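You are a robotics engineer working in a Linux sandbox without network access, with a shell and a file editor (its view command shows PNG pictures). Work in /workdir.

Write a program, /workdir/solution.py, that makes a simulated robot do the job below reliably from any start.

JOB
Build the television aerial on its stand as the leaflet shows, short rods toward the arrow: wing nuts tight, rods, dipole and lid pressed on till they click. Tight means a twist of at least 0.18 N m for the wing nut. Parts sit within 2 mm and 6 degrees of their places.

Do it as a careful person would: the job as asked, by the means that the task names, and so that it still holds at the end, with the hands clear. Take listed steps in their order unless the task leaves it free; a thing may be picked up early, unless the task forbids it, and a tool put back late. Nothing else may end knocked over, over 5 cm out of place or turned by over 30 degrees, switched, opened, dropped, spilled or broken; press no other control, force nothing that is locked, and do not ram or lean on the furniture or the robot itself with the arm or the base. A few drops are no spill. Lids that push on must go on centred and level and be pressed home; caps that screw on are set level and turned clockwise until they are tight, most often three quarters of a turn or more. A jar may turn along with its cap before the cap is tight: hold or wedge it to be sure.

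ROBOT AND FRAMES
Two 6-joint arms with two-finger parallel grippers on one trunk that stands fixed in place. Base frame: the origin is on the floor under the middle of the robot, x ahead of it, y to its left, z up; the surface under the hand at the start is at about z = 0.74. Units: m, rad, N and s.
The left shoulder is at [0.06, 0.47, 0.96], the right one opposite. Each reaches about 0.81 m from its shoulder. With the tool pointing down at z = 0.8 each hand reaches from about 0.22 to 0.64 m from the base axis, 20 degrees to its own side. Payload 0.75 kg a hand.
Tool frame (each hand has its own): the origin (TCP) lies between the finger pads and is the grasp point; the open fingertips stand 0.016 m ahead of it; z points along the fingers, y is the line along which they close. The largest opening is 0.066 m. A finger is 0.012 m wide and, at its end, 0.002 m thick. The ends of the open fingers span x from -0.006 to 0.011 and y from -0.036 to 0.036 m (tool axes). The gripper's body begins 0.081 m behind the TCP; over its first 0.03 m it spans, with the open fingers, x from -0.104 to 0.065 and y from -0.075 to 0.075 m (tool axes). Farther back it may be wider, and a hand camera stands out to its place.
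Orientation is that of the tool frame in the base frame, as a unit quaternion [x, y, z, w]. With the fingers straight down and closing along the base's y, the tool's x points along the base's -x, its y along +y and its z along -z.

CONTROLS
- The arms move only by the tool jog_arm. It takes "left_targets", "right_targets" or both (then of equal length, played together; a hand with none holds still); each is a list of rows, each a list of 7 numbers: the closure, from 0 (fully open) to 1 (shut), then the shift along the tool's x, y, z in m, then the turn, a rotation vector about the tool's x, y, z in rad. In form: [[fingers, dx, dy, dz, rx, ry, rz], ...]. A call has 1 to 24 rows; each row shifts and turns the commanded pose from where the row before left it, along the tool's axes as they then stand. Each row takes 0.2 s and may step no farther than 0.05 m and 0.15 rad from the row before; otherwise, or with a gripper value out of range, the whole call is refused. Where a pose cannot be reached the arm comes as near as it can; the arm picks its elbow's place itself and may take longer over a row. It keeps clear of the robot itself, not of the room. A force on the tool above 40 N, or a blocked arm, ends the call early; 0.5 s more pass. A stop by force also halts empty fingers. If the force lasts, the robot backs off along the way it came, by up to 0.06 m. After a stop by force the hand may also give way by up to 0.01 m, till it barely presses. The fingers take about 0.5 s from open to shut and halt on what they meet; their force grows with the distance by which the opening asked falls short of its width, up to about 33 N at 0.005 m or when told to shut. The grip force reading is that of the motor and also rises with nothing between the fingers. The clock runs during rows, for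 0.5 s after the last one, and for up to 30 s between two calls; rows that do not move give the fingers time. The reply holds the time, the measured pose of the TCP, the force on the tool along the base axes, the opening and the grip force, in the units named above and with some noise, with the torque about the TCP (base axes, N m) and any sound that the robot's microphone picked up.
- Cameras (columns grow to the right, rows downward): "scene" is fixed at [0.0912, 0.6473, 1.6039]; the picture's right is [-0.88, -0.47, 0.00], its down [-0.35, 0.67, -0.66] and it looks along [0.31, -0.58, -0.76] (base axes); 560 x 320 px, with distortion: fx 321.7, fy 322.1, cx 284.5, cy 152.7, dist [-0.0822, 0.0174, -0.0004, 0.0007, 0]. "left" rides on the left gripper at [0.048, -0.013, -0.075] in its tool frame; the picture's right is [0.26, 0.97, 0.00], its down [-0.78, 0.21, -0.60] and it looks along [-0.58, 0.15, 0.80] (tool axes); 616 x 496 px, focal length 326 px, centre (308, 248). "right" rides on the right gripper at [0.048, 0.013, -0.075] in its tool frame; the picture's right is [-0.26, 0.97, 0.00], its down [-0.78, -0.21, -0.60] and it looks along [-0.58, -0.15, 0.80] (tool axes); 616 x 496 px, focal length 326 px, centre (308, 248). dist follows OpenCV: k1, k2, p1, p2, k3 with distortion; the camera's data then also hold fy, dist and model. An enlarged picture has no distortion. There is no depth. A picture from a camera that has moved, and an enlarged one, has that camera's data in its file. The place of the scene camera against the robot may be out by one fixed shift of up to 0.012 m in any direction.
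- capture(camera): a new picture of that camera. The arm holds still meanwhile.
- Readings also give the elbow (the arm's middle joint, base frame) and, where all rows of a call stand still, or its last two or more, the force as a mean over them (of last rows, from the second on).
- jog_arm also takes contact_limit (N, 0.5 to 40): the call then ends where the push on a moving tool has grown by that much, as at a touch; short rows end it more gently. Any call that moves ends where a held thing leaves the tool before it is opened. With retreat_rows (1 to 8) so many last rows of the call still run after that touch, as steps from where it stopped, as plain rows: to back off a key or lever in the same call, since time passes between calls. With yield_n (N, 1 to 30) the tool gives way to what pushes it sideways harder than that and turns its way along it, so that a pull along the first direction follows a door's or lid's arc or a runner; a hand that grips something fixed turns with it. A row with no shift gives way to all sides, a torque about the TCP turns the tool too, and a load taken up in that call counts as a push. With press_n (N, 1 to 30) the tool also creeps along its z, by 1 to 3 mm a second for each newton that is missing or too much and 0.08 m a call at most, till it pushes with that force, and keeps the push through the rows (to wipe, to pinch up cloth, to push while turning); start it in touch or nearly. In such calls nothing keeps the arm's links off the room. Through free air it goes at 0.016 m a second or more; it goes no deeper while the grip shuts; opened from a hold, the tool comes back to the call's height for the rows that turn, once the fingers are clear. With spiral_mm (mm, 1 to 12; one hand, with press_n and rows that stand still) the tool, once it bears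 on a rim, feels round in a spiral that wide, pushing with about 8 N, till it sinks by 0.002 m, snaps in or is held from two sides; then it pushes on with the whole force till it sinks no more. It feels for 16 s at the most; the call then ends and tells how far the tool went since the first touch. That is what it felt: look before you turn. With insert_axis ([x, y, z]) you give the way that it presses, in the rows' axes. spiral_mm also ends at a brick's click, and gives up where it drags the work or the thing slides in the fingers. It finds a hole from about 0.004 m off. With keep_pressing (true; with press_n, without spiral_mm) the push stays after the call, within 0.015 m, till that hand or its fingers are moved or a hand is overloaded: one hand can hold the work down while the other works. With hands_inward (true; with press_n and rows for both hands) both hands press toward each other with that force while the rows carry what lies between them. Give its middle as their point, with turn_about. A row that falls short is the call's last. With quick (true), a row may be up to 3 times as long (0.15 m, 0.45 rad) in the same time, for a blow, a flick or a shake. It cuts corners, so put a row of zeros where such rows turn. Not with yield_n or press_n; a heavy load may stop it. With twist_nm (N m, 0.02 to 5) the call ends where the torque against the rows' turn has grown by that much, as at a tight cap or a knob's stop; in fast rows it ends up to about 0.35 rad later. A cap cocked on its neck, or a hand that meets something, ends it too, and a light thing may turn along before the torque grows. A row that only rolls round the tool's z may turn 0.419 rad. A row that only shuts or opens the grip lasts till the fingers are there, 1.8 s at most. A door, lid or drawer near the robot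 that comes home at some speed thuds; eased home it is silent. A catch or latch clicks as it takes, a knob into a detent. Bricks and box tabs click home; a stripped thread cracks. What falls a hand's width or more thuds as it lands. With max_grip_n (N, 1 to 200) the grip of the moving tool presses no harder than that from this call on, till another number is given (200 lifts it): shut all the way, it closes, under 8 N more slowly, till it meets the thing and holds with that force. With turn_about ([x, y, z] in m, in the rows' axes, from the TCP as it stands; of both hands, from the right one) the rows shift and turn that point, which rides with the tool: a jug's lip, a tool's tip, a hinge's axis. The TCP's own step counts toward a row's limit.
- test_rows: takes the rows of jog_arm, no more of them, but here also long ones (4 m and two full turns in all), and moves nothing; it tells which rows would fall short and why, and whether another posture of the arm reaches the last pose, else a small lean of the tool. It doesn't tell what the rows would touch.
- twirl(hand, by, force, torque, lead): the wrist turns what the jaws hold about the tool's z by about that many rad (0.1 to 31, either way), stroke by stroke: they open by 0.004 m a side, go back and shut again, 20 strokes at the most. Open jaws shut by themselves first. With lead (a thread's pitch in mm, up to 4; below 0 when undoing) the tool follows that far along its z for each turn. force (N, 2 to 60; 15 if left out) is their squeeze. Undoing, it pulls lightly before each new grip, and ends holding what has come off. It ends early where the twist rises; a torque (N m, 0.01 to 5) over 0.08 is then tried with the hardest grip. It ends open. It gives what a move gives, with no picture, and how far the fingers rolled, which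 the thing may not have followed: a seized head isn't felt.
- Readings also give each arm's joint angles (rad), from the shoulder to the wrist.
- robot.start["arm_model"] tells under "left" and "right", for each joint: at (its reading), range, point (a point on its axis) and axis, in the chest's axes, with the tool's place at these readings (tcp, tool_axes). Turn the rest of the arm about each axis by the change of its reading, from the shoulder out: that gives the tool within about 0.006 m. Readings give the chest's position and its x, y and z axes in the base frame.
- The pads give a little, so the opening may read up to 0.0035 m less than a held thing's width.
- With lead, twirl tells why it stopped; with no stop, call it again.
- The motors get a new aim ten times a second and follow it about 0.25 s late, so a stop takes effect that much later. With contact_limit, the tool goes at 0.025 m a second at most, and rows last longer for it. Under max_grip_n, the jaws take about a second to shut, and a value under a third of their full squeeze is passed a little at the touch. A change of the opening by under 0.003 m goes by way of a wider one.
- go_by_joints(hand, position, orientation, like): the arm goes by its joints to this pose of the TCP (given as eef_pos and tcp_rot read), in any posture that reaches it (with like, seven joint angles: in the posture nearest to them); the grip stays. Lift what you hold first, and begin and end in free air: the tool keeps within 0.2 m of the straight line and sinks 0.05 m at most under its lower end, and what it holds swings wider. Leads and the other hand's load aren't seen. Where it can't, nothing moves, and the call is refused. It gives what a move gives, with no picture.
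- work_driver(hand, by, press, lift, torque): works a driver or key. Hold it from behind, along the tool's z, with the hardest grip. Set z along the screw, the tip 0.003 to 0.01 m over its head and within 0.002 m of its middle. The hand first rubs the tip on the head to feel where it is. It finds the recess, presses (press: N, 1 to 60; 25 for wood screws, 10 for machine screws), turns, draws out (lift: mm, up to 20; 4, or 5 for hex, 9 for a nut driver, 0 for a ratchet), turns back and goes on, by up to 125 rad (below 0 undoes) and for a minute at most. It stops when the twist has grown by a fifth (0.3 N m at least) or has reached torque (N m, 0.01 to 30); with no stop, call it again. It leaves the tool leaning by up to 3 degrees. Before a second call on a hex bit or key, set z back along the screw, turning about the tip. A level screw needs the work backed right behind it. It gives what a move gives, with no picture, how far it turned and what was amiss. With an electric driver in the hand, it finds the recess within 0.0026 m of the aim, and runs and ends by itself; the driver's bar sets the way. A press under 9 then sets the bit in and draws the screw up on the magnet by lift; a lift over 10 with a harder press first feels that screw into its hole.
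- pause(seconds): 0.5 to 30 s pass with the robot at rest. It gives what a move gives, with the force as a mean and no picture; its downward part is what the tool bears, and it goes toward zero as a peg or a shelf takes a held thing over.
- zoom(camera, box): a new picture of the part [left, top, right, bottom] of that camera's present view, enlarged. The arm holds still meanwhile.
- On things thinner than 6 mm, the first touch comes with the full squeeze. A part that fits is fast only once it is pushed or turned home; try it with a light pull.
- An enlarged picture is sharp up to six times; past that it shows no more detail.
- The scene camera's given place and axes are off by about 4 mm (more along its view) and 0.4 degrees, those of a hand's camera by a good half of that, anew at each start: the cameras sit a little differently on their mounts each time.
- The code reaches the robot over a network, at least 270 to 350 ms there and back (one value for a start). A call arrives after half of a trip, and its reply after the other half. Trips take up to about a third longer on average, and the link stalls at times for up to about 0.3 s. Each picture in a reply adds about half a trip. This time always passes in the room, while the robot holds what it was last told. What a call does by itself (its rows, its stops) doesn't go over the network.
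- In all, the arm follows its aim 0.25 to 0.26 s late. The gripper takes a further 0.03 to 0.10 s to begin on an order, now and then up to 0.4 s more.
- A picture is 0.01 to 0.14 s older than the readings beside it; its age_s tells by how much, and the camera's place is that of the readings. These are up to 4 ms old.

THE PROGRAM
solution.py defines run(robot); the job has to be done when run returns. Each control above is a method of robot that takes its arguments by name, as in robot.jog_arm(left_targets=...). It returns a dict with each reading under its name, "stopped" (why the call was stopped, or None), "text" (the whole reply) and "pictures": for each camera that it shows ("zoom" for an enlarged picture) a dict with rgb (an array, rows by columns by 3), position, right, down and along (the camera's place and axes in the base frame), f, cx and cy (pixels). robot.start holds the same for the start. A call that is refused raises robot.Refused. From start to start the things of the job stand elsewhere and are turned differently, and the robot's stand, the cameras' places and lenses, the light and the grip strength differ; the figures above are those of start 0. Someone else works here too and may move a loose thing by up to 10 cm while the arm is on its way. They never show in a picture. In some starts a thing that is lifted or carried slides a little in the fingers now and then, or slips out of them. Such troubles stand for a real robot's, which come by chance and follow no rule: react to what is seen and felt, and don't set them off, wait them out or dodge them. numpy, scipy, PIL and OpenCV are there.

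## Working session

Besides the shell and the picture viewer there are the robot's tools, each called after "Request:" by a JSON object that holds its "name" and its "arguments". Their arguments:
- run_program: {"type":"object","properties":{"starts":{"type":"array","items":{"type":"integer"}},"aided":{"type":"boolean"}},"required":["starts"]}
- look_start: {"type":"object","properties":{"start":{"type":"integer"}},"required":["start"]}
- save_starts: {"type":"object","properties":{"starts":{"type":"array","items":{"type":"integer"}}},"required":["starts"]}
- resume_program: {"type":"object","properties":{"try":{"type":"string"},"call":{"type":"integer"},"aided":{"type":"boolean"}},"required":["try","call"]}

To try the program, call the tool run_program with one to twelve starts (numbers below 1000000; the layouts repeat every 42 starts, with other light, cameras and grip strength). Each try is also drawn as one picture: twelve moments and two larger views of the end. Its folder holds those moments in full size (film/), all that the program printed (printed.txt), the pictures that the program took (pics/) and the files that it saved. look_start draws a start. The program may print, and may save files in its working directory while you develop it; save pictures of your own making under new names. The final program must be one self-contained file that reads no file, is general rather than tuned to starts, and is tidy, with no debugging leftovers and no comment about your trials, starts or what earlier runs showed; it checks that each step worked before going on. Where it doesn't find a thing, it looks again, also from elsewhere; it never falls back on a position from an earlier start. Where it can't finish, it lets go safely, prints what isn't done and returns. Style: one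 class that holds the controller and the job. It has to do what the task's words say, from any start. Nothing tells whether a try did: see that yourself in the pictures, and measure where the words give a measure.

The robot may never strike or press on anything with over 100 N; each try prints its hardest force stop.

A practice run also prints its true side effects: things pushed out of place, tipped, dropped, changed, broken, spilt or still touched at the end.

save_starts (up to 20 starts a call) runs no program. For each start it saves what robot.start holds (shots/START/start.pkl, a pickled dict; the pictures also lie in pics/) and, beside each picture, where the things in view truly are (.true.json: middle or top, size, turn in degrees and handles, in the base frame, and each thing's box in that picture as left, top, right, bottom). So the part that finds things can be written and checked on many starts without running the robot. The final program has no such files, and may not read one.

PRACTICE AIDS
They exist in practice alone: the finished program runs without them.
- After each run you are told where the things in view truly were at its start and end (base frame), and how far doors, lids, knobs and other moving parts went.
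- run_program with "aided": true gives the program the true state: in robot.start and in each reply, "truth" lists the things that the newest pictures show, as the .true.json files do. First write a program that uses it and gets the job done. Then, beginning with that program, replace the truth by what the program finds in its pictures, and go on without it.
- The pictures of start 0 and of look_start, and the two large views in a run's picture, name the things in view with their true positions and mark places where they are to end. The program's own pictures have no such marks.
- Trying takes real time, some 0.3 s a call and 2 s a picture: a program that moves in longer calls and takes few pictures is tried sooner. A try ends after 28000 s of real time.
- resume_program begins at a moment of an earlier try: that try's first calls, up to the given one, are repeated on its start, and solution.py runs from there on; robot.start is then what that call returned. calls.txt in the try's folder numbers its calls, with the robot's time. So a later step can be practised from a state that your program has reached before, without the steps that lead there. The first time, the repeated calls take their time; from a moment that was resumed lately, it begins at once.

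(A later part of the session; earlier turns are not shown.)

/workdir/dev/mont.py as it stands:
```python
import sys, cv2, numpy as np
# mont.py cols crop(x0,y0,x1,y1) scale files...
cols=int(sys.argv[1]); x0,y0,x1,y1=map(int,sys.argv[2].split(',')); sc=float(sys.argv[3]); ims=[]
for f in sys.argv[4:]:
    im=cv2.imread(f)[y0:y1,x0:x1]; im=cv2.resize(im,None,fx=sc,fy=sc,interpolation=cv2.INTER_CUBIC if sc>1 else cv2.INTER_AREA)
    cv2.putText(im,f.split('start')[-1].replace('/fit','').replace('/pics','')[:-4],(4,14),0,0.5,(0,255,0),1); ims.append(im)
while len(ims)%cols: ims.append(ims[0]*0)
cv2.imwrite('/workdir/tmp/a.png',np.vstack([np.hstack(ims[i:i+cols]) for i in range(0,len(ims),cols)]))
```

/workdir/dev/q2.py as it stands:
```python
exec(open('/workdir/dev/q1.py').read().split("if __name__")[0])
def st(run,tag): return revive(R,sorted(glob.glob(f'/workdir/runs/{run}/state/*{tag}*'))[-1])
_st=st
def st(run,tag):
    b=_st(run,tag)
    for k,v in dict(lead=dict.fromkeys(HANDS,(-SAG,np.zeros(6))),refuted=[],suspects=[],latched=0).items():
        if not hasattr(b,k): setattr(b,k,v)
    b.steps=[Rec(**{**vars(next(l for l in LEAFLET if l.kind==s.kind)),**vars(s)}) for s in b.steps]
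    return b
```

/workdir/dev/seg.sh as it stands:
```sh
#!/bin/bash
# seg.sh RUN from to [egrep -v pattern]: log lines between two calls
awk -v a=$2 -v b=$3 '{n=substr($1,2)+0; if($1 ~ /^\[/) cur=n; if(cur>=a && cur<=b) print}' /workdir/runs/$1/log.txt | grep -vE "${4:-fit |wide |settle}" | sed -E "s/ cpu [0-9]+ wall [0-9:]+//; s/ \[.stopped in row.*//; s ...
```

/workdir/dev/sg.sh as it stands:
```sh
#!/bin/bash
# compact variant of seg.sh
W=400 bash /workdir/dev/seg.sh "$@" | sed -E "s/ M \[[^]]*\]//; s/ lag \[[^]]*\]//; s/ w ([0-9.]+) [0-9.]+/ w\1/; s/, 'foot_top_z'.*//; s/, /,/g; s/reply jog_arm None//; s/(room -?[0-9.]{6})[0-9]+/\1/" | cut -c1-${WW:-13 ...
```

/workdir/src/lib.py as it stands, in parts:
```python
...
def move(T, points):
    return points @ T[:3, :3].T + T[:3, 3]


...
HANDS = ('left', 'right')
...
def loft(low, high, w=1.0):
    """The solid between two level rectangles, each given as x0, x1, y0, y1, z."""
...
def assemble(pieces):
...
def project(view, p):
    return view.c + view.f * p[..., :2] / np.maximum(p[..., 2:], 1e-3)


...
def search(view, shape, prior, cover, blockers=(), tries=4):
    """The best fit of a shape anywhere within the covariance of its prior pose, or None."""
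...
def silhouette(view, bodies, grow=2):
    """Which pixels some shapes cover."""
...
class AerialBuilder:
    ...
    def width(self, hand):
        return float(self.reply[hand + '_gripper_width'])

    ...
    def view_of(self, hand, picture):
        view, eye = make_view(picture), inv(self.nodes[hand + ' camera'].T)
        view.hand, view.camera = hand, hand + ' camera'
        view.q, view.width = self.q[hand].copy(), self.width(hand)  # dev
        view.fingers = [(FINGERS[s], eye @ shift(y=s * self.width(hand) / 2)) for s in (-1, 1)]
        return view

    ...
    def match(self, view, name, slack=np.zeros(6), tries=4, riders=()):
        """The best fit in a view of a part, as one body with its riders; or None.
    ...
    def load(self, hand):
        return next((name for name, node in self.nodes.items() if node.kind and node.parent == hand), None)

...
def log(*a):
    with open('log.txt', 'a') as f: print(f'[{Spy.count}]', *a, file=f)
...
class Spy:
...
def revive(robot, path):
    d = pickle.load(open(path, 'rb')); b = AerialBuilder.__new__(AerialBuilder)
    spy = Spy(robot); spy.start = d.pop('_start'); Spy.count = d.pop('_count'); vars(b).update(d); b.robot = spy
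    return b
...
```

```bash
cd /workdir; grep -E "red 1|'red" runs/037_start15/log.txt | grep -vE "fit |wide " | cut -c1-150 | head -14; X="settle|travel|vantages|doubt|relaxed"; WW=130 bash dev/sg.sh 037_start15 1028 1085 "$X" | head -60; ls runs/037_start15 | head -20
```

```text
[29]   spot [ 329. -358.] view 8 2.09 ['red 0.89 t1', 'red 0.64 t90']
[29] accepted red 1 0.89 [ 329.8 -359.3  744.3] yaw -89.5 up [-0.6  1.7] 2 low 744
[29]   spot [ 555. -406.] view 9 1.91 ['red 1.06 t2', 'red 0.53 t178']
    red 1 [ 330.  -363.8  745.8] yaw -89.9 up [-0.3  0.2] 
[965] WAY red 1 right 3.6 staged (0, 0)
[973]   spot [ 346. -436.] view 1 1.78 ['red 0.91 t14', 'red 0.78 t79']
[973]   spot [ 345. -436.] view 0 1.77 ['red 0.88 t14', 'red 0.77 t78']
[977]   spot [ 346. -437.] view 2 2.01 ['red 2.74 t1', 'red 1.97 t178']
[977] accepted red 1 2.74 [ 343.6 -440.   735.9] yaw -86.6 up [2.7 5.7] 3 low 735
[1030] WAY red 1 right 0.6 direct (0, 0)
[1034] take red 1 right change [ 1.3  0.6  0.6  1.4 -0.5  0.3] opening 0.028 lean 11 False
[1042] SETBACK RuntimeError('the fingers have missed the red 1') 
[1046]   spot [ 346. -438.] view 0 1.82 ['red 0.90 t4', 'red 0.64 t177']
[1046] accepted red 1 0.9 [ 344.4 -440.1  735.3] yaw 92.6 up [4.  0.6] 1 low 734
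[1028] CHECKPOINT set red 2 t 2090.6
[1029] fit boom+ ok score 0.43 odd 1.1 share 0.84 away [-0.3 0.3 0.1 0.2 -0.1 -0.2]
[1029] wide boom+ ok score 0.44 odd 0.7 share 0.84 away [-0.3 0.3 0.2 0.2 -0.1 -0.2]
[1029] fit boom ok score 0.58 odd 3.4 share 0.28 away [-0.1 0.1 0.7 -0. 0.1 0.]
[1029] fit stand ok score 0.51 odd 6.6 share 0.53 away [0.4 0.1 -0.1 0.3 0.1 -0.2]
[1029] fit clamp ok score 0.54 odd 6.8 share 0.66 away [0.6 -0.2 0.4 0.1 0.1 -0.1]
[1029] fit lid ok score 0.63 odd 14.4 share 0.76 away [-0.3 0.7 -1. -0.1 0.1 0.1]
[1029] fit red 2 ok score 0.54 odd 2.3 share 1.00 away [-0.5 0.1 -2.6 -1.3 -0.2 -0.1]
[1029] wide red 2 ok score 0.56 odd 0.7 share 1.00 away [-1.5 0.5 -3.8 -0.6 2.4 -0.3]
[1029] PLACED red 2 True [-0.5 0.1 -2.5 -1.3 -0.2 -0.1] True 0
[1030] TRUTH {'long director rod',[0.493,0.064,0.85],-98.0,0
[1030] CHECKPOINT done red 2 t 2090.6
[1030] WAY red 1 right 0.6 direct (0,0)
[1034] fit red 1 ok score 0.70 odd 3.2 share 1.00 away [0.2 1.3 1. 1.4 -0.6 0.2]
[1034] wide red 1 ok score 0.68 odd 1.0 share 1.00 away [2.8 1.7 -0.4 2.5 -6.9 0.6]
[1034] fit green 1 ok score 0.61 odd 2.6 share 1.00 away [-0.3 1.4 -0.4 0. 0. -0.1]
[1034] take red 1 right change [1.3 0.6 0.6 1.4 -0.5 0.3] opening 0.028 lean 11 False
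[1036] fit red 1 ok score 0.70 odd 2.2 share 1.00 away [-0.3 0.2 1.1 -0.2 0.1 0.]
[1036] wide red 1 ok score 0.74 odd 1.6 share 1.00 away [-1.2 -0.4 2.4 -0.9 1.7 -0.2]
[1038] grasp error [-1.5 -0. -2.9 -0. -0.1 -0.1]
[1039] gripped F [-0.6,0.4,10.2] w0.0191 tool [352.2 -435.3 768.4]
[1042] SETBACK RuntimeError('the fingers have missed the red 1') 
[1046] spot [346. -438.] view 0 1.82 ['red 0.90 t4','red 0.64 t177']
[1046] fit red 1 ok score 0.65 odd 1.5 share 1.00 away [2. 1.3 -5.1 4.2 -4.3 0.3]
[1046] fit red 1 ok score 0.71 odd 5.9 share 1.00 away [-0.3 0.1 -2.9 -1.1 0.6 -0.1]
[1046] accepted red 1 0.9 [344.4 -440.1 735.3] yaw 92.6 up [4. 0.6] 1 low 734
[1046] WAY red 1 right 1.8 direct (0,0)
[1048] fit red 1 ok score 0.74 odd 7.7 share 1.00 away [-0. -2.7 0.7 -3. -0.2 0.4]
[1048] wide red 1 ok score 0.76 odd 0.4 share 1.00 away [0. -3.2 -0.7 -4. -0.9 0.5]
[1048] fit green 1 ok score 0.57 odd 1.3 share 1.00 away [-0.6 0.5 0.4 -0. -0.1 -0.]
[1048] take red 1 right change [-0.5 -2.4 0.3 -2.8 -0.2 0.4] opening 0.028 lean 9 False
[1050] fit red 1 ok score 0.71 odd 2.2 share 1.00 away [0.4 -0.8 0.8 0.3 0. -0.]
[1050] wide red 1 ok score 0.72 odd 0.5 share 1.00 away [0.5 -0.4 1.5 0.6 0.1 -0.1]
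[1052] grasp error [-0.2 0.8 0.3 -0.1 -0.4 -0.1]
[1053] gripped F [2.0,2.0,7.2] w0.0207 tool [352.5 -438.9 763.6]
[1057] SETBACK RuntimeError('the fingers have missed the red 1') 
[1061] spot [347. -442.] view 0 1.81 ['red 0.84 t8','red 0.75 t82']
[1061] spot [348. -442.] view 1 1.79 ['red 0.91 t4','red 0.76 t87']
[1065] spot [349. -442.] view 3 2.05 ['red 2.81 t2','red 2.43 t87']
[1065] fit red 1 ok score 0.71 odd 1.5 share 1.00 away [-0.2 2.7 -6. 2.5 0.8 0.]
[1065] fit red 1 ok score 0.62 odd 1.4 share 1.00 away [-0.3 0.5 0.9 0.3 0.8 -0.2]
[1065] fit red 1 ok score 0.70 odd 2.2 share 1.00 away [0.4 0.7 -1.1 -0. -0.4 -0.]
[1065] fit red 1 ok score 0.70 odd 3.5 share 1.00 away [0.2 -0.4 1.3 0. -0.5 0.2]
[1065] accepted red 1 2.81 [345. -444. 735.8] yaw 90.8 up [3. 2.7] 3 low 735
[1065] WAY red 1 right 2.5 direct (0,0)
[1067] fit red 1 ok score 0.72 odd 2.9 share 1.00 away [-0.1 -1.1 0.6 -1.5 0.7 0.3]
[1067] wide red 1 ok score 0.77 odd 1.6 share 1.00 away [-0.5 -0.3 4.8 1.6 3.4 0.1]
[1067] fit green 1 ok score 0.56 odd 0.6 share 1.00 away [-0.4 0.4 0.1 0.1 0.2 -0.]
[1067] take red 1 right change [-0.5 -1. 0.2 -1.4 0.7 0.3] opening 0.022 lean 18 False
[1069] fit red 1 ok score 0.72 odd 3.9 share 1.00 away [0.2 -0.7 1.2 0.5 0.5 -0.]
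[1069] wide red 1 ok score 0.76 odd 2.4 share 1.00 away [-0.2 -1. 3. -1. 2.3 0.1]
[1071] grasp error [0.6 0.5 -4.3 -0.1 -0.8 -0.1]
[1072] gripped F [-7.6,-0.1,12.2] w0.0128 tool [356.2 -440.9 769.3]
[1074] fit red 1 ok score 0.72 odd 6.7 share 0.94 away [-0.1 -2.6 1. 0.3 0.7 -0.5]
[1074] wide red 1 ok score 0.72 odd 0.9 share 0.93 away [-0.7 -3.3 1.1 -1.8 2.4 -0.1]
[1074] in hand 1 deeper -3.0
[1074] mount red 1 right cost 0.2 ['boom','stand','nut 1','clamp']
[1078] fit red 1 ok score 0.60 odd 1.1 share 0.95 away [0.3 -0.1 0.1 0.1 -0.5 -0.1]
[1078] wide red 1 ok score 0.59 odd 0.0 share 0.94 away [0.5 -0.2 -0. 0.1 -1.1 -0.1]
[1078] fit boom+ ok score 0.50 odd 4.2 share 0.62 away [2.3 -0. 0.7 -0.1 -0.3 -0.3]
calls.txt
film
film.png
fit
log.txt
pics
printed.txt
solution.py
state
survey.pkl
trace.txt
```

```bash
cd /workdir; X="settle|travel|vantages|doubt|relaxed"; WW=130 bash dev/sg.sh 037_start15 965 978 "$X" | head -30; cat dev/pv.py; ls runs/037_start15/fit | awk -F. '$1>=965 && $1<=1080' | tr '\n' ' '
```

```text
[965] TRUTH {'reflector rod',[0.512,0.195,0.9],83.0,0
[965] TRUTH {'reflector rod',[0.515,0.218,0.866],-98.0,0
[965] TRUTH {'reflector rod',[0.508,0.171,0.934],-98.0,0
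[965] CHECKPOINT done reflector 3 t 1947.9
[965] WAY red 1 right 3.6 staged (0,0)
[969] fit red 1 BAD score 0.00 odd 0.1 share 1.00 away [0.1 -0.4 -0.2 -0.2 -0. -0.]
[969] wide red 1 BAD score 0.01 odd 1.0 share 1.00 away [-0.7 5.1 1.3 5.9 -0.3 1.1]
[973] spot [346. -436.] view 1 1.78 ['red 0.91 t14','red 0.78 t79']
[973] spot [345. -436.] view 0 1.77 ['red 0.88 t14','red 0.77 t78']
[977] spot [346. -437.] view 2 2.01 ['red 2.74 t1','red 1.97 t178']
[977] fit red 1 ok score 0.76 odd 0.7 share 1.00 away [1. -0.9 -3.6 -2.6 -3.3 0.1]
[977] fit red 1 ok score 0.57 odd 5.3 share 1.00 away [1.9 -1. -0.2 -0.2 -3.1 -0.4]
[977] fit red 1 ok score 0.61 odd 6.4 share 1.00 away [1. -0.7 -1.6 0.2 -1.5 -0.3]
[977] fit red 1 ok score 0.65 odd 8.7 share 1.00 away [-1.3 -0.3 -1.5 0.3 3. 0.1]
[977] accepted red 1 2.74 [343.6 -440. 735.9] yaw -86.6 up [2.7 5.7] 3 low 735
[977] WAY red 2 right 3.6 staged (0,0)
# pv.py RUN cols scale crop call...: montage of the raw pictures at calls (fit overlay if there is one)
import sys,glob,os,subprocess
run='/workdir/runs/'+sys.argv[1]
caps=[int(l.split()[0]) for l in open(run+'/trace.txt') if l.split()[1]=='capture']
files=[f for f in sorted(glob.glob(run+'/pics/*.png'), key=lambda f:int(os.path.basename(f).split('_')[0])) if not os.path.basename(f).startswith('000_')]
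P=dict(zip(caps,files)); out=[]
for c in map(int,sys.argv[5:]):
    c=min(P,key=lambda k:abs(k-c)); f=f'{run}/fit/{c:04d}.jpg'; out.append(f if os.path.exists(f) else P[c])
if os.path.exists('/workdir/tmp/a.png'): os.remove('/workdir/tmp/a.png')
subprocess.run(['python3','/workdir/dev/mont.py',sys.argv[2],sys.argv[4],sys.argv[3],*out],cwd='/workdir')
0969.jpg 0977.jpg 0979.jpg 0981.jpg 0987.jpg 0990.jpg 1000.jpg 1002.jpg 1007.jpg 1011.jpg 1013.jpg 1029.jpg 1034.jpg 1036.jpg 1046.jpg 1048.jpg 1050.jpg 1065.jpg 1067.jpg 1069.jpg 1074.jpg 1078.jpg 1080.jpg 
```

```bash
cd /workdir; python3 dev/pv.py 037_start15 2 1.0 0,0,616,496 977 1034 1036 1074
```

```text
(no output)
```

View /workdir/tmp/a.png

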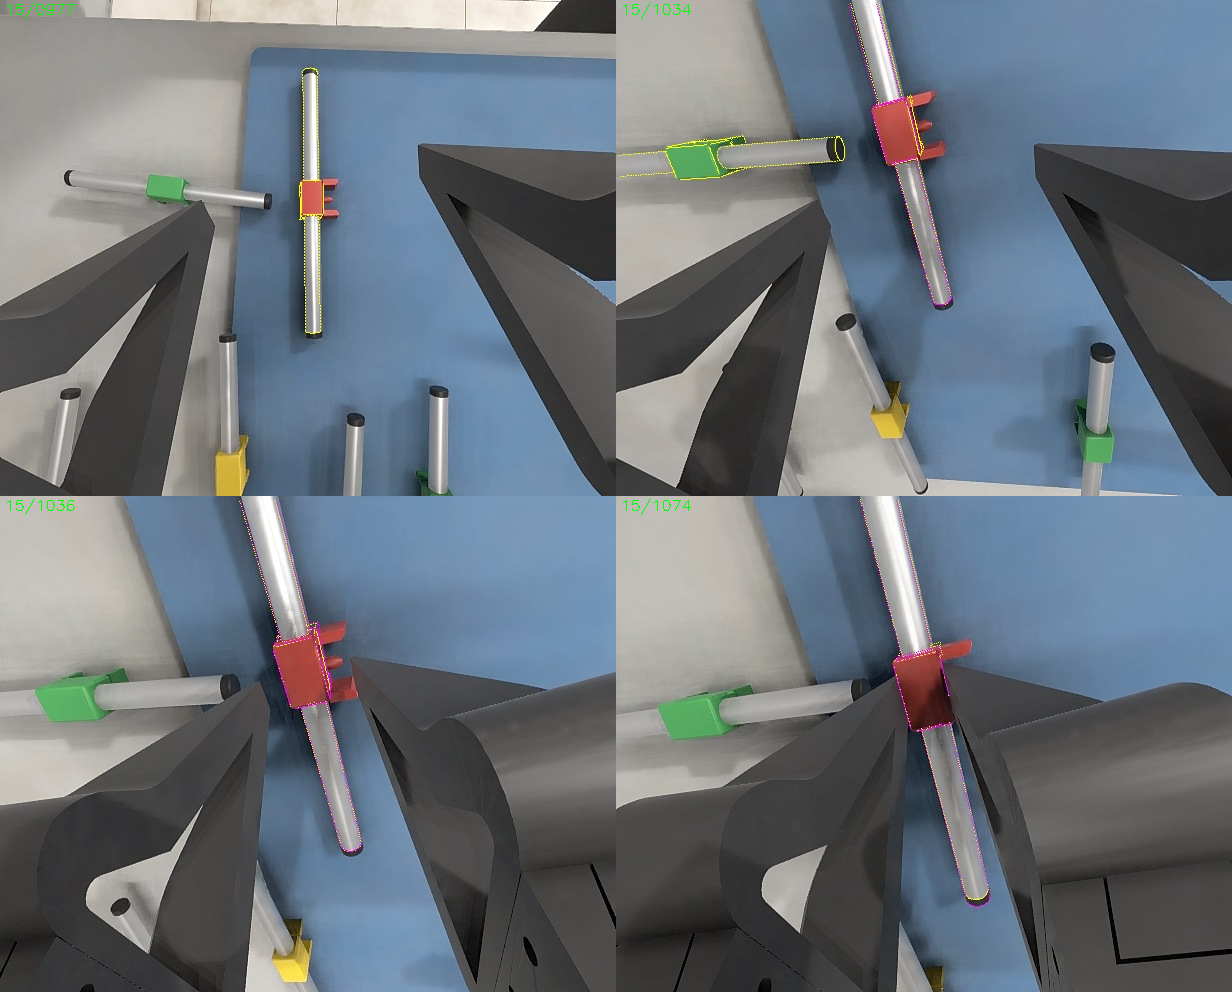

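```bash
cd /workdir; cat > dev/pk2.py <<'EOF'
import re,glob,sys
import numpy as np
out=[]
for f in sorted(glob.glob(f'/workdir/runs/{sys.argv[1]}_*/log.txt')):
    L=open(f).read().split('\n')
    for i,l in enumerate(L):
        m=re.match(r'\[(\d+)\] mount (.*) (left|right) cost',l)
        if m: hand=m[3]; first=True
        m=re.search(r'lean (\d+) room',l)
        if m: lean=int(m[1])
        m=re.match(r'\[(\d+)\] PECK ([a-z]+)( \d)? \[(.*?)\] \[(.*?)\] (\w+) (\S+)',l)
        if m:
            T=[]
            for x in L[i+1:i+5]:
                if 'TRUTH' not in x: break
                T.append(eval(x[x.index('{'):]))
            if T and first and m[2] in sys.argv[2:]:
                t=max(T,key=lambda t:t['tilt'])
                if t['tilt']>=4: out.append(f"{f.split('start')[1].split('/')[0]}/{m[1]} {m[2]} {hand[0]} L{lean} est {' '.join(m[5].split())} {m[6][0]} | t{t['tilt']} {[v for k,v in t.items() if k not in ('name','yaw','tilt')]}")
            first=False
print(list(t.keys())); print('\n'.join(out))
EOF
python3 dev/pk2.py 037 red yellow green reflector | cut -c1-170
```

```text
['name', 'centre', 'yaw', 'tilt', 'foot_top_z']
12/939 reflector r L2 est 0.1 -1.7 -0.3 3.1 -6. 0.4 F | t58 [[0.449, -0.175, 0.912], [0.847, 0.977]]
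12/1006 reflector r L16 est 0.7 1.5 -3.1 -5.1 -7.6 -0.5 F | t97 [[0.449, -0.174, 0.906], [0.86, 0.953]]
12/1070 reflector r L6 est -0.5 -1.5 21. 3.2 1.3 -0.1 F | t114 [[0.454, -0.17, 0.929], [0.882, 0.976]]
12/1133 reflector r L2 est -0.1 -0. 14.4 5.4 -2.1 -0.2 F | t110 [[0.452, -0.171, 0.923], [0.894, 0.952]]
12/1276 reflector r L1 est -0.3 -1.2 -0.3 0.3 0.7 -0.2 F | t89 [[0.454, -0.143, 0.938], [0.928, 0.947]]
12/1462 reflector r L7 est 1. -1. -0.6 0.2 0.2 -0.1 F | t87 [[0.454, -0.142, 0.938], [0.928, 0.947]]
14/1152 red r L23 est -3.2 -2.6 -3. -0.9 0.2 0.6 F | t17 [[0.486, 0.036, 0.855], [0.82, 0.89]]
14/1228 red r L22 est 2.8 3.7 -5.9 0.8 -0.6 0.4 F | t25 [[0.485, 0.034, 0.855], [0.809, 0.9]]
15/883 reflector l L6 est 0.1 0.8 -3.7 1.3 -0.1 0.3 F | t12 [[0.51, 0.194, 0.9], [0.86, 0.941]]
15/1093 red r L15 est -1. 1.9 -0.4 0.5 -0.3 -0.2 F | t91 [[0.477, -0.077, 0.854], [0.845, 0.863]]
17/723 reflector l L3 est -0.5 0.7 -1.9 -1.7 1.2 0.2 T | t4 [[0.464, 0.324, 0.9], [0.884, 0.916]]
17/759 reflector l L15 est 0.5 1.3 9.3 0.5 -0.1 0.2 F | t7 [[0.466, 0.301, 0.943], [0.916, 0.971]]
17/1050 yellow r L10 est 1.4 -2.7 -2.3 0.2 -0.4 0.1 F | t9 [[0.463, -0.056, 0.85], [0.827, 0.873]]
19/710 reflector l L13 est 0.6 -3.6 -2.8 -0.8 -0.3 0.4 F | t9 [[0.509, 0.3, 0.869], [0.835, 0.902]]
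19/791 reflector l L18 est 0.3 0.3 7.4 -0.8 -12.4 -0.1 F | t32 [[0.507, 0.299, 0.878], [0.84, 0.916]]
19/852 reflector l L17 est -0.2 -3.1 -3.5 1.4 -0.4 0.6 F | t33 [[0.513, 0.303, 0.877], [0.792, 0.963]]
19/908 reflector l L13 est 0.3 0.7 1.6 2.8 -0.7 0.4 T | t4 [[0.507, 0.299, 0.866], [0.85, 0.882]]
2/1034 reflector l L14 est 0.9 -1. -4.7 2.4 -0.4 -0.2 F | t23 [[0.467, 0.303, 0.937], [0.872, 1.003]]
2/1292 red l L18 est -1.9 -1.9 8.7 -0.5 -0.8 -0.1 F | t5 [[0.464, 0.055, 0.859], [0.845, 0.873]]
2/1427 red l L16 est 0.7 0.9 9. -0. 0.1 -0.1 F | t4 [[0.463, 0.056, 0.858], [0.845, 0.872]]
2/1564 red l L15 est 3.1 3.2 7.9 1.4 -0.7 0.3 F | t4 [[0.466, 0.054, 0.859], [0.846, 0.871]]
2/1741 red l L16 est 0.6 0.8 8.7 0.5 0.3 0. F | t4 [[0.463, 0.056, 0.858], [0.845, 0.872]]
5/993 reflector l L3 est 1. 3.5 -2.5 -6.5 2.4 0.1 F | t21 [[0.469, 0.221, 0.905], [0.844, 0.965]]
5/1063 reflector l L7 est 0.5 -1.1 -0.1 0.2 1.6 -0.4 T | t5 [[0.463, 0.221, 0.9], [0.882, 0.918]]
7/916 reflector l L4 est -0.4 -0.5 -2.5 1.8 -0.2 -0. F | t9 [[0.516, 0.284, 0.9], [0.867, 0.934]]
9/869 reflector l L15 est -0.2 0.3 -3. 0.8 -1.1 -0.2 F | t8 [[0.462, 0.248, 0.867], [0.836, 0.898]]
9/1010 reflector l L16 est 0.6 0.4 0.8 -1.2 1. 0.5 T | t5 [[0.462, 0.199, 0.934], [0.92, 0.948]]
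```

```bash
cd /workdir; X="settle|travel|vantages|doubt|relaxed|boom|bracket|stand|nut|dipole|lid|reflector 1"; WW=140 bash dev/sg.sh 037_start12 890 1012 "$X" | head -70;  ls runs/037_start12/fit | awk -F. '$1>=890 && $1<=1012' | tr '\n' ' '
```

```text
[890] TRUTH {'reflector rod',[0.45,-0.2,0.866],-88.0,0
[890] WAY reflector 2 left 5.6 staged (0,0)
[894] fit reflector 2 ok score 0.60 odd 3.0 share 1.00 away [1.4 0.5 1.2 -0.4 -1. 0.2]
[894] wide reflector 2 ok score 0.61 odd 0.2 share 1.00 away [1.8 0.9 1.1 0.6 -2.6 0.]
[894] fit reflector 3 ok score 0.52 odd 7.6 share 0.98 away [-1.7 -1. -0.6 -0. 2.3 0.5]
[894] take reflector 2 left change [1.5 1.3 0.7 -0.2 -0.3 -0.] opening 0.028 lean 0 False
[896] fit reflector 2 ok score 0.64 odd 1.1 share 1.00 away [0.1 -0.7 0.2 -0.2 0. -0.]
[896] wide reflector 2 ok score 0.66 odd 0.2 share 1.00 away [-0. -0.7 0.7 0.5 0.5 -0.1]
[898] grasp error [0.2 -0.1 1.2 -0. 0.2 -0.4]
[899] gripped F [1.8,1.2,9.6] w0.0132 tool [443. 491.7 775.5]
[901] fit reflector 2 ok score 0.54 odd 0.7 share 0.77 away [-0.2 0.3 -0.2 0.1 2.2 -0.2]
[901] wide reflector 2 ok score 0.55 odd 0.3 share 0.78 away [-0.5 0.8 -0.6 0.9 3.1 -0.3]
[905] fit reflector 2 ok score 0.60 odd 3.0 share 0.77 away [-0. 0. 0. -0. -0.8 -0.]
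[905] wide reflector 2 ok score 0.62 odd 0.1 share 0.77 away [0.2 0.2 -0.3 0.1 -1.9 -0.]
[905] SET DOWN reflector 2 True True [274.7 -6.2 747.] yaw -179.3 up [0. 0.] lean 1
[910] WAY reflector 2 right 2.5 direct (0,0)
[915] fit reflector 2 ok score 0.63 odd 1.4 share 1.00 away [0.6 1.7 1.3 0.2 -0.9 0.3]
[915] wide reflector 2 ok score 0.63 odd 0.2 share 1.00 away [0.6 1.8 1.6 0.3 -0.8 0.2]
[915] take reflector 2 right change [0.1 1.3 0.3 0.1 -0.2 0.3] opening 0.024 lean 0 False
[917] fit reflector 2 ok score 0.67 odd 0.2 share 1.00 away [0.2 0.1 -0.1 -0.1 -0.1 0.1]
[917] wide reflector 2 ok score 0.68 odd 0.3 share 1.00 away [0.7 -0.3 -0.5 -1.2 -1.6 0.2]
[920] grasp error [1.5 -0. -1.7 0.1 0.3 -0.2]
[921] gripped F [-1.5,-5.1,1.9] w0.0085 tool [277. 18.3 776.8]
[923] fit reflector 2 ok score 0.52 odd 2.8 share 0.73 away [0.4 -0.7 1.4 1.3 -0.7 -0.4]
[923] wide reflector 2 ok score 0.54 odd 0.2 share 0.74 away [0.4 -0.9 1.6 0.3 -0.6 -0.3]
[923] in hand 1 deeper -0.4
[926] fit reflector 2 ok score 0.53 odd 1.6 share 0.74 away [-0. 0.1 0.3 -0.1 -0.2 -0.]
[926] wide reflector 2 ok score 0.53 odd 0.8 share 0.68 away [-1.7 0.9 0.4 2.3 5.8 -2.3]
[928] fit reflector 2 BAD score 0.14 odd 3.5 share 0.76 away [0. 1. 1.4 3.7 -0.1 0.]
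[928] wide reflector 2 ok score 0.28 odd 4.5 share 0.74 away [-2.7 -0.6 2.2 4.1 -5.5 5.9]
[928] CHECKPOINT hover reflector 2 t 2082.3
[928] in hand 8 deeper 1.8
[933] lower [0.5 -0.4 14.9 4.6 -5.6 0.4] F [-8.3,-8.3,6.4] w0.0088 tool [426.3 -174.2 929.5]
[934] lower [0.3 -0.7 9.7 4.1 -5.7 0.4] F [-6.9,-6.2,6.4] w0.0088 tool [426.2 -174. 924.5]
[935] lower [0.3 -0.7 6.2 3.9 -5.7 0.4] F [-10.7,-8.4,3.3] w0.0088 tool [426.3 -173.9 921.1]
[936] lower [0.1 -2.3 2. 3.2 -5.9 0.5] F [-7.5,-7.2,4.8] w0.0088 tool [425. -173.7 917.3]
[937] lower [0.3 -1.7 0.2 3.2 -5.9 0.5] F [-11.0,-9.4,6.5] w0.0088 tool [425.5 -173.8 915.5]
[938] lower [0.1 -1.7 -0.1 3.1 -5.9 0.4] F [-10.0,-8.4,9.1] w0.0088 tool [425.5 -173.6 915.1]
[939] push F [-11.5,-10.2,11.4] w0.0088 tool [425.6 -173.6 914.9]
[939] PECK reflector 2 [0. 0.] [0.1 -1.7 -0.3 3.1 -6. 0.4] False 0.0
[940] TRUTH {'reflector rod',[0.449,-0.175,0.912],-65.0,58
[940] TRUTH {'reflector rod',[0.452,-0.2,0.865],-88.0,0
[944] fit reflector 2 ok score 0.29 odd 0.5 share 0.74 away [-0. 0.4 0.1 1.6 -0.2 -0.2]
[944] wide reflector 2 ok score 0.45 odd 27.5 share 0.81 away [9.3 3.8 12.9 14.9 -10.1 -7.]
[944] in hand 26 deeper 9.4
[944] SETBACK RuntimeError('the reflector 2 has shifted in the fingers') 
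[950] fit reflector 2 ok score 0.39 odd 0.6 share 0.81 away [-0.2 -0.1 -0. -0.4 0.4 0.3]
[950] wide reflector 2 ok score 0.49 odd 6.4 share 0.85 away [3.9 -0.1 -0.9 2. -19.6 -2.5]
[950] SET DOWN reflector 2 True False [275.2 -31.7 747.] yaw 0.7 up [0. 0.] lean 41
[950] SETBACK RuntimeError('the reflector 2 has turned in the fingers') 
[957] fit reflector 2 ok score 0.59 odd 0.5 share 0.85 away [0. 0.2 -0. -0.1 0.1 0.]
[957] wide reflector 2 ok score 0.60 odd 0.1 share 0.85 away [0.8 0.5 0.2 0.3 -2.1 -0.3]
[957] SET DOWN reflector 2 True False [349.6 19.2 747.] yaw -179.3 up [0. 0.] lean 41
[970] spot [357. 18.] view 0 1.52 ['reflector 0.36 t2','reflector 0.30 t90']
[970] spot [358. 18.] view 1 1.5 ['reflector 0.39 t15','reflector 0.27 t108']
[970] fit reflector 2 ok score 0.42 odd 2.6 share 0.98 away [-3.1 3.1 -5.8 4.8 7.9 -0.7]
[970] fit reflector 2 ok score 0.42 odd 7.1 share 0.93 away [-1.8 -1.6 2. 0.5 1.8 -0.6]
[970] accepted reflector 2 0.39 [352.8 14.8 733.2] yaw 178.2 up [5.5 6.2] 1 low 729
[970] spot [224. 37.] view 0 1.06 ['reflector -0.11 t6']
[970] spot [217. 51.] view 0 1.03 ['reflector -0.11 t6']
[970] spot [701. -51.] view 0 0.98 []
[970] spot [227. 15.] view 1 0.82 []
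[975] fit reflector 2 ok score 0.53 odd 3.8 share 1.00 away [7. -4.9 -7.9 -2.9 -7.1 -1.2]
[975] fit reflector 2 ok score 0.52 odd 3.3 share 0.90 away [-0.3 2.2 3.8 0.8 -2.6 0.5]
[975] fit reflector 2 ok score 0.36 odd 6.7 share 0.96 away [-1.1 0.1 -0.7 -0.5 1. -0.5]
[975] fit reflector 2 ok score 0.66 odd 3.4 share 0.89 away [-0.1 0.3 0.4 0.4 -0. 0.5]
[975] accepted reflector 2 1.48 [356. 16.5 737.4] yaw -0.7 up [-2.2 1.1] 3 low 737
[975] WAY reflector 2 right 4.0 direct (0,0)
[980] fit reflector 2 ok score 0.60 odd 3.3 share 1.00 away [0.7 0.3 1.2 0.8 1.4 0.4]
[980] wide reflector 2 ok score 0.60 odd 0.2 share 1.00 away [0.4 0.4 1.1 0.9 3.1 0.7]
0894.jpg 0896.jpg 0901.jpg 0905.jpg 0915.jpg 0917.jpg 0923.jpg 0926.jpg 0928.jpg 0944.jpg 0950.jpg 0957.jpg 0970.jpg 0975.jpg 0980.jpg 0982.jpg 0987.jpg 0993.jpg 0995.jpg 1011.jpg 
```

```bash
cd /workdir; python3 dev/pv.py 037_start12 2 1.0 0,0,616,496 923 926 928 944; WW=200 bash dev/sg.sh 037_start12 923 933 "fit |wide " | head -20; sed -n '924,933p' runs/037_start12/trace.txt | cut -c1-200
```

```text
[923] in hand 1 deeper -0.4
[923] mount reflector 2 right cost 0.6 ['bracket','reflector 1','boom','nut 2']
[923] vantages [(0.12,[0.0,0.0,0.0]),(0.3,[0.0,0.0,25.0]),(0.31,[2.0,-30.0,0.0]),(0.38,[2.0,-30.0,25.0])] plain 0.12
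[923] travel right 43 spare -0.1 25 [9. 3.]
[926] doubt [0.2 0.3 0.4 0.6 0.4 0.3]
[928] doubt [0.4 0.5 0.8 1.4 1.7 0.9] lean 2 room -0.0026 in hand [-2.3 -2.4 2.3 5. -6.5 5.5]
[928] CHECKPOINT hover reflector 2 t 2082.3
[928] in hand 8 deeper 1.8
[928] settle [0.3 0.4 -2.8] [5.4 -4.1 5.3]
[929] settle [3.5 0.9 -1.7] [5. -4.1 0.3]
[930] settle [3.1 0.6 -1.7] [5. -4.4 -0.2]
[931] settle [-0.7 0.1 -2.] [4.9 -5.4 -0.]
[933] lower [0.5 -0.4 14.9 4.6 -5.6 0.4] F [-8.3,-8.3,6.4] w0.0088 tool [426.3 -174.2 929.5]
924 jog_arm {'right_targets': 24, 'quick': True} 2073.6 [0.3473, -0.051, 1.0089] [0.937, 0.614, 0.0, 0.834, 0.086, 1.752, -1.14] [6.8, 9.7, 2.3] [-0.1, 0.08, 0.02] 0.0085
925 jog_arm {'right_targets': 21, 'quick': True} 2078.8 [0.4276, -0.1779, 0.9625] [0.628, 0.436, 0.0, 1.286, 0.099, 1.459, -2.482] [1.3, -0.1, 1.8] [-0.14, 0.12, 0.01] 0.0085
926 capture {'camera': 'right'} None None None None None None
927 jog_arm {'right_targets': 3} 2082.3 [0.4252, -0.1866, 0.9344] [0.621, 0.435, 0.0, 1.384, 0.091, 1.368, -2.473] [1.1, 0.7, 1.5] [-0.11, 0.13, 0.02] 0.0089
928 capture {'camera': 'right'} None None None None None None
929 jog_arm {'right_targets': 1} 2085.4 [0.4237, -0.1842, 0.9331] [0.623, 0.436, 0.0, 1.388, 0.101, 1.363, -2.386] [-1.6, -3.5, 0.8] [-0.09, 0.1, 0.03] 0.0088
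930 jog_arm {'right_targets': 1} 2086.5 [0.4241, -0.1837, 0.9329] [0.625, 0.436, 0.0, 1.388, 0.098, 1.361, -2.374] [-5.9, -5.2, 2.1] [-0.07, 0.15, 0.02] 0.0088
931 jog_arm {'right_targets': 1} 2087.6 [0.4274, -0.1834, 0.9325] [0.625, 0.436, 0.0, 1.388, 0.087, 1.346, -2.374] [-5.5, -6.1, 6.7] [-0.05, 0.12, -0.07] 0.0088
932 jog_arm {'right_targets': 1} 2088.7 [0.4277, -0.1836, 0.9322] [0.625, 0.436, 0.0, 1.388, 0.087, 1.344, -2.374] [-5.3, -5.4, 2.7] [0.06, -0.09, -0.06] 0.0088
933 jog_arm {'right_targets': 1} 2089.8 [0.4265, -0.184, 0.9315] [0.625, 0.438, 0.0, 1.389, 0.089, 1.349, -2.382] [-8.3, -8.3, 6.4] [0.1, -0.19, -0.08] 0.0088
```

View /workdir/tmp/a.png

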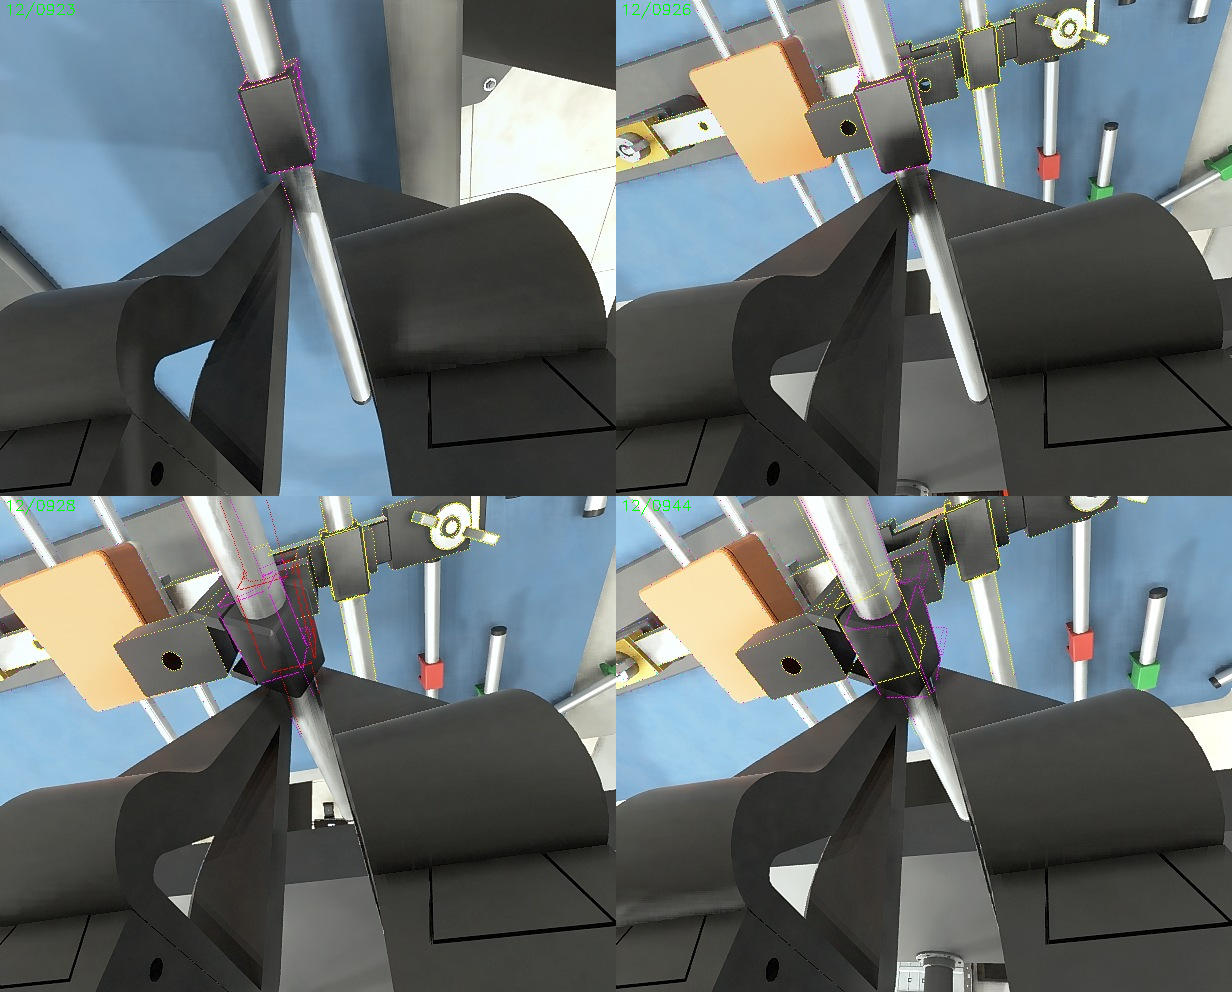

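```bash
cd /workdir; cat dev/plan.py | head -40; cat > dev/fo.py <<'EOF'
exec(open('/workdir/dev/plan.py').read())
import glob,os
def pic(run,call):
    run='/workdir/runs/'+run
    caps=[int(l.split()[0]) for l in open(run+'/trace.txt') if l.split()[1]=='capture']
    files=[f for f in sorted(glob.glob(run+'/pics/*.png'), key=lambda f:int(os.path.basename(f).split('_')[0])) if not os.path.basename(f).startswith('000_')]
    f=dict(zip(caps,files))[call]; j=json.load(open(f[:-4]+'.json'))
    return dict(rgb=cv2.imread(f)[...,::-1].copy(),**j)
EOF
python3 - <<'EOF'
exec(open('/workdir/dev/fo.py').read())
p=pic('037_start12',926); print({k:v for k,v in p.items() if k!='rgb'})
EOF
```

```text
exec(open('/workdir/dev/q2.py').read())
def draw(b,pts,extra=[],f='/workdir/tmp/a.png'):
    im=np.full((600,1400,3),255,np.uint8)
    P=lambda p:(int(700-p[1]*1000),int(770-p[0]*1000))
    c=move(b.pose('mat'),np.array([(x,y,0) for x,y in ((-.18,-.45),(.18,-.45),(.18,.45),(-.18,.45))]))
    cv2.polylines(im,[np.array([P(p) for p in c])],True,(255,0,0))
    for p in pts: cv2.circle(im,P(p),1,(0,0,0) if p[2]<0.8 else (0,160,0))
    for p in extra: cv2.circle(im,P(p),2,(0,0,255))
    cv2.imwrite(f,im)
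{'position': [0.4822, -0.1967, 1.0316], 'right': [-0.3001, -0.9536, -0.0277], 'down': [-0.707, 0.2028, 0.6775], 'along': [-0.6404, 0.2229, -0.735], 'f': 326.1, 'cx': 308.0, 'cy': 248.0, 'age_s': 0.019}
```

```bash
cd /workdir; cat dev/q2.py | head -20; python3 - <<'EOF'
exec(open('/workdir/dev/fo.py').read())
ims=[]
for run,tag,call in (('037_start12','hover reflector 2',926),('037_start12','hover reflector 1',None)):
    f=[f for f in sorted(glob.glob(f'/workdir/runs/{run}/state/*{tag}.pkl'))][0]
    class R: start={}; Refused=Exception
    b=revive(R,f); call=call or Spy.count
    hand=next(filter(b.load,HANDS)); p=pic(run,call); v=b.view_of(hand,p); print(hand,b.width(hand),call)
    im=cv2.resize(((p['rgb'][...,::-1]/255.)**0.6*255).astype(np.uint8),None,fx=1.25,fy=1.25)
    for (shape,C),col in zip(v.fingers,((0,255,255),(255,0,255))):
        for so in shape.solids:
            c=move(C,so.corners); c[:,2]=np.maximum(c[:,2],0.01)
            cv2.polylines(im,[cv2.convexHull(np.rint(project(v,c)*1.25).astype(np.int32))],True,col,1)
    ims.append(im)
cv2.imwrite('/workdir/tmp/a.png',np.hstack(ims))
EOF
```

```text
exec(open('/workdir/dev/q1.py').read().split("if __name__")[0])
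def st(run,tag): return revive(R,sorted(glob.glob(f'/workdir/runs/{run}/state/*{tag}*'))[-1])
_st=st
def st(run,tag):
    b=_st(run,tag)
    for k,v in dict(lead=dict.fromkeys(HANDS,(-SAG,np.zeros(6))),refuted=[],suspects=[],latched=0).items():
        if not hasattr(b,k): setattr(b,k,v)
    b.steps=[Rec(**{**vars(next(l for l in LEAFLET if l.kind==s.kind)),**vars(s)}) for s in b.steps]
    return b
right 0.0089 926
right 0.0086 873
```

View /workdir/tmp/a.png

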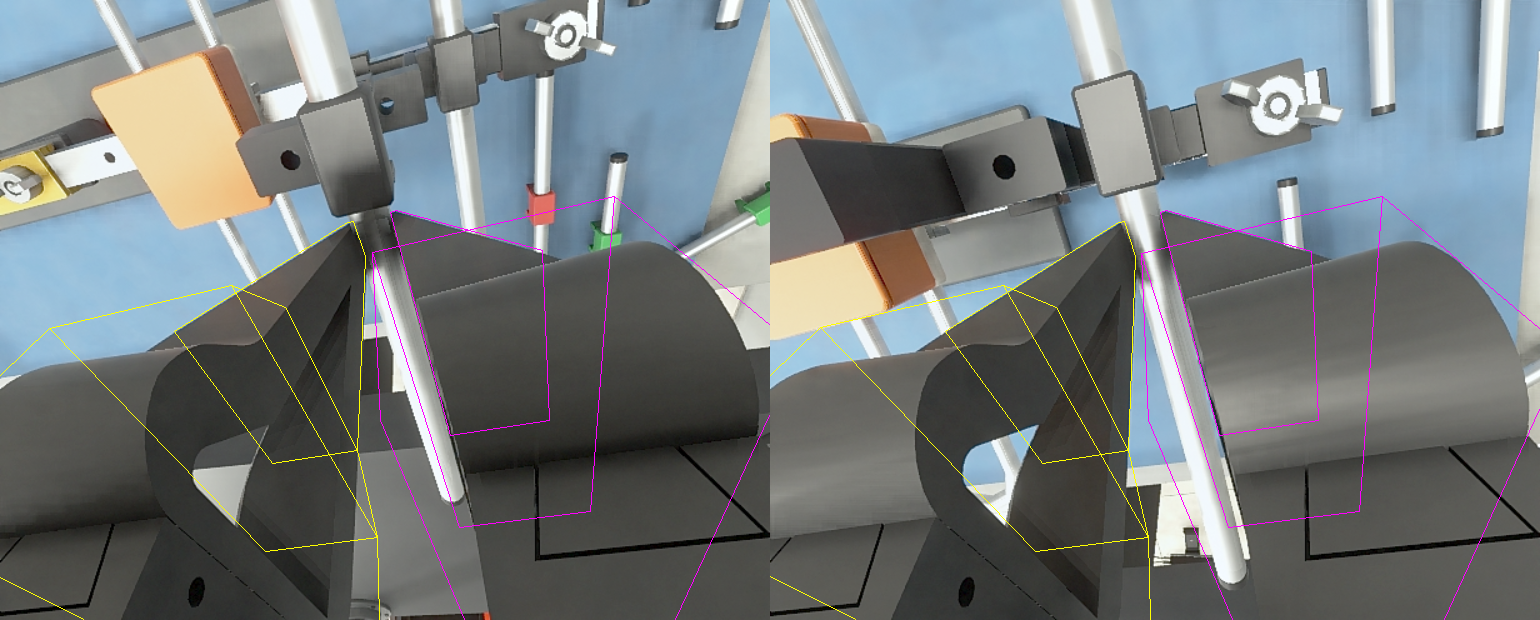

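```bash
cd /workdir; cat > dev/fo2.py <<'EOF'
exec(open('/workdir/dev/fo.py').read())
def fshape(s,rows):
    tip, root, knuckle, carrier = [(x0, x1, s * y0, s * y1, z) for x0, x1, y0, y1, z in rows]
    return assemble(loft(tip, root) + loft(root, knuckle, w=0) + loft(knuckle, carrier, w=0))
rows=eval(sys.argv[1])
ims=[]
for run,tag in (('037_start12','hover reflector 1'),('037_start9','hover red 1'),('037_start9','hover dipole'),('037_start19','hover nut 1')):
    f=[f for f in sorted(glob.glob(f'/workdir/runs/{run}/state/*{tag}.pkl'))][0]
    b=revive(R,f); call=Spy.count
    hand=next(filter(b.load,HANDS)); p=pic(run,call); v=b.view_of(hand,p); print(hand,b.width(hand),call)
    im=((p['rgb'][...,::-1]/255.)**0.6*255).astype(np.uint8).copy()
    for (shape,C),col,s in zip(v.fingers,((0,255,255),(255,0,255)),(-1,1)):
        m=silhouette(v,[(fshape(s,rows),C)],0).astype(np.uint8)
        cv2.drawContours(im,cv2.findContours(m,cv2.RETR_LIST,cv2.CHAIN_APPROX_NONE)[0],-1,col,1)
    ims.append(im[130:])
cv2.imwrite('/workdir/tmp/a.png',np.vstack([np.hstack(ims[:2]),np.hstack(ims[2:])]))
EOF
python3 dev/fo2.py "((-1.5, 8.6, 0.2, 1.7, 15.7), (-17.5, 17.5, 4.5, 22.2, -30), (-27, 27, 5.3, 25, -42), (-33, 28, 6, 25, -62))"
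```

```text
right 0.0086 873
right 0.013 1108
left 0.0427 466
left 0.014 278
```

View /workdir/tmp/a.png

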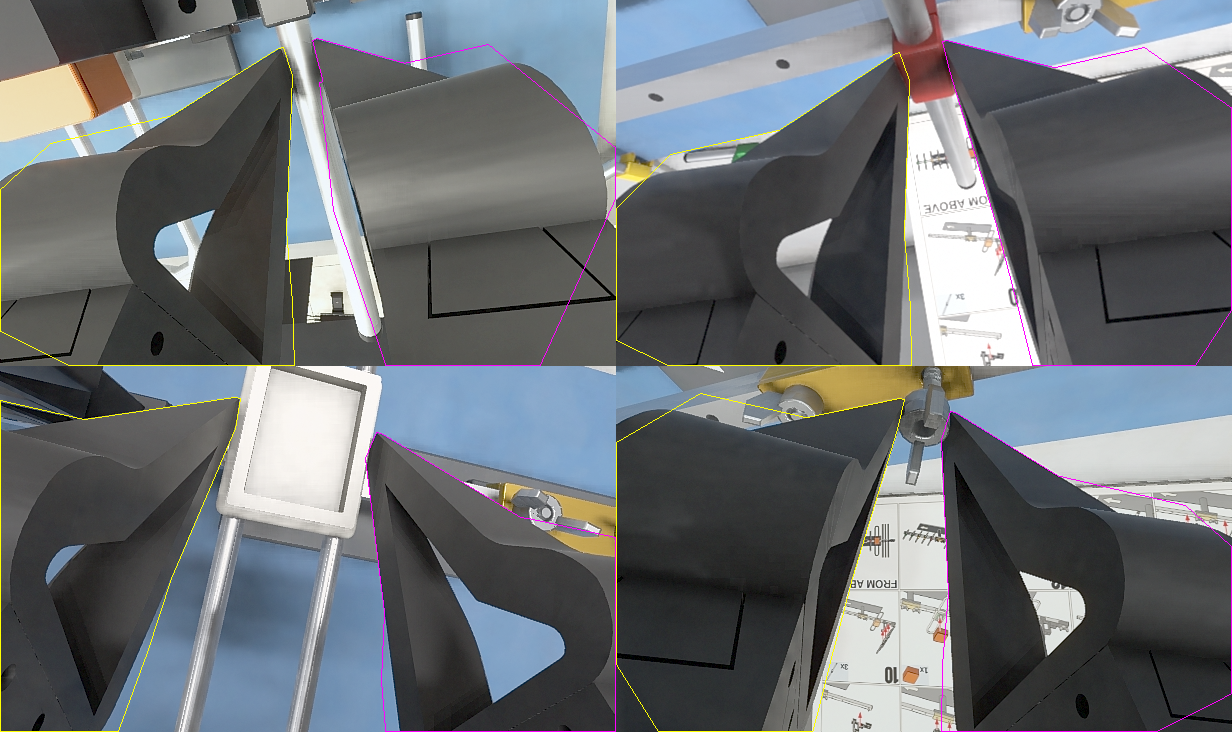

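```bash
cd /workdir; python3 dev/fo2.py "((-1.5, 8.6, 0.2, 1.7, 15.7), (-17.5, 17.5, 4.8, 22.2, -30), (-27, 27, 6.6, 25, -42), (-33, 28, 8.5, 25, -62))"
```

```text
right 0.0086 873
right 0.013 1108
left 0.0427 466
left 0.014 278
```

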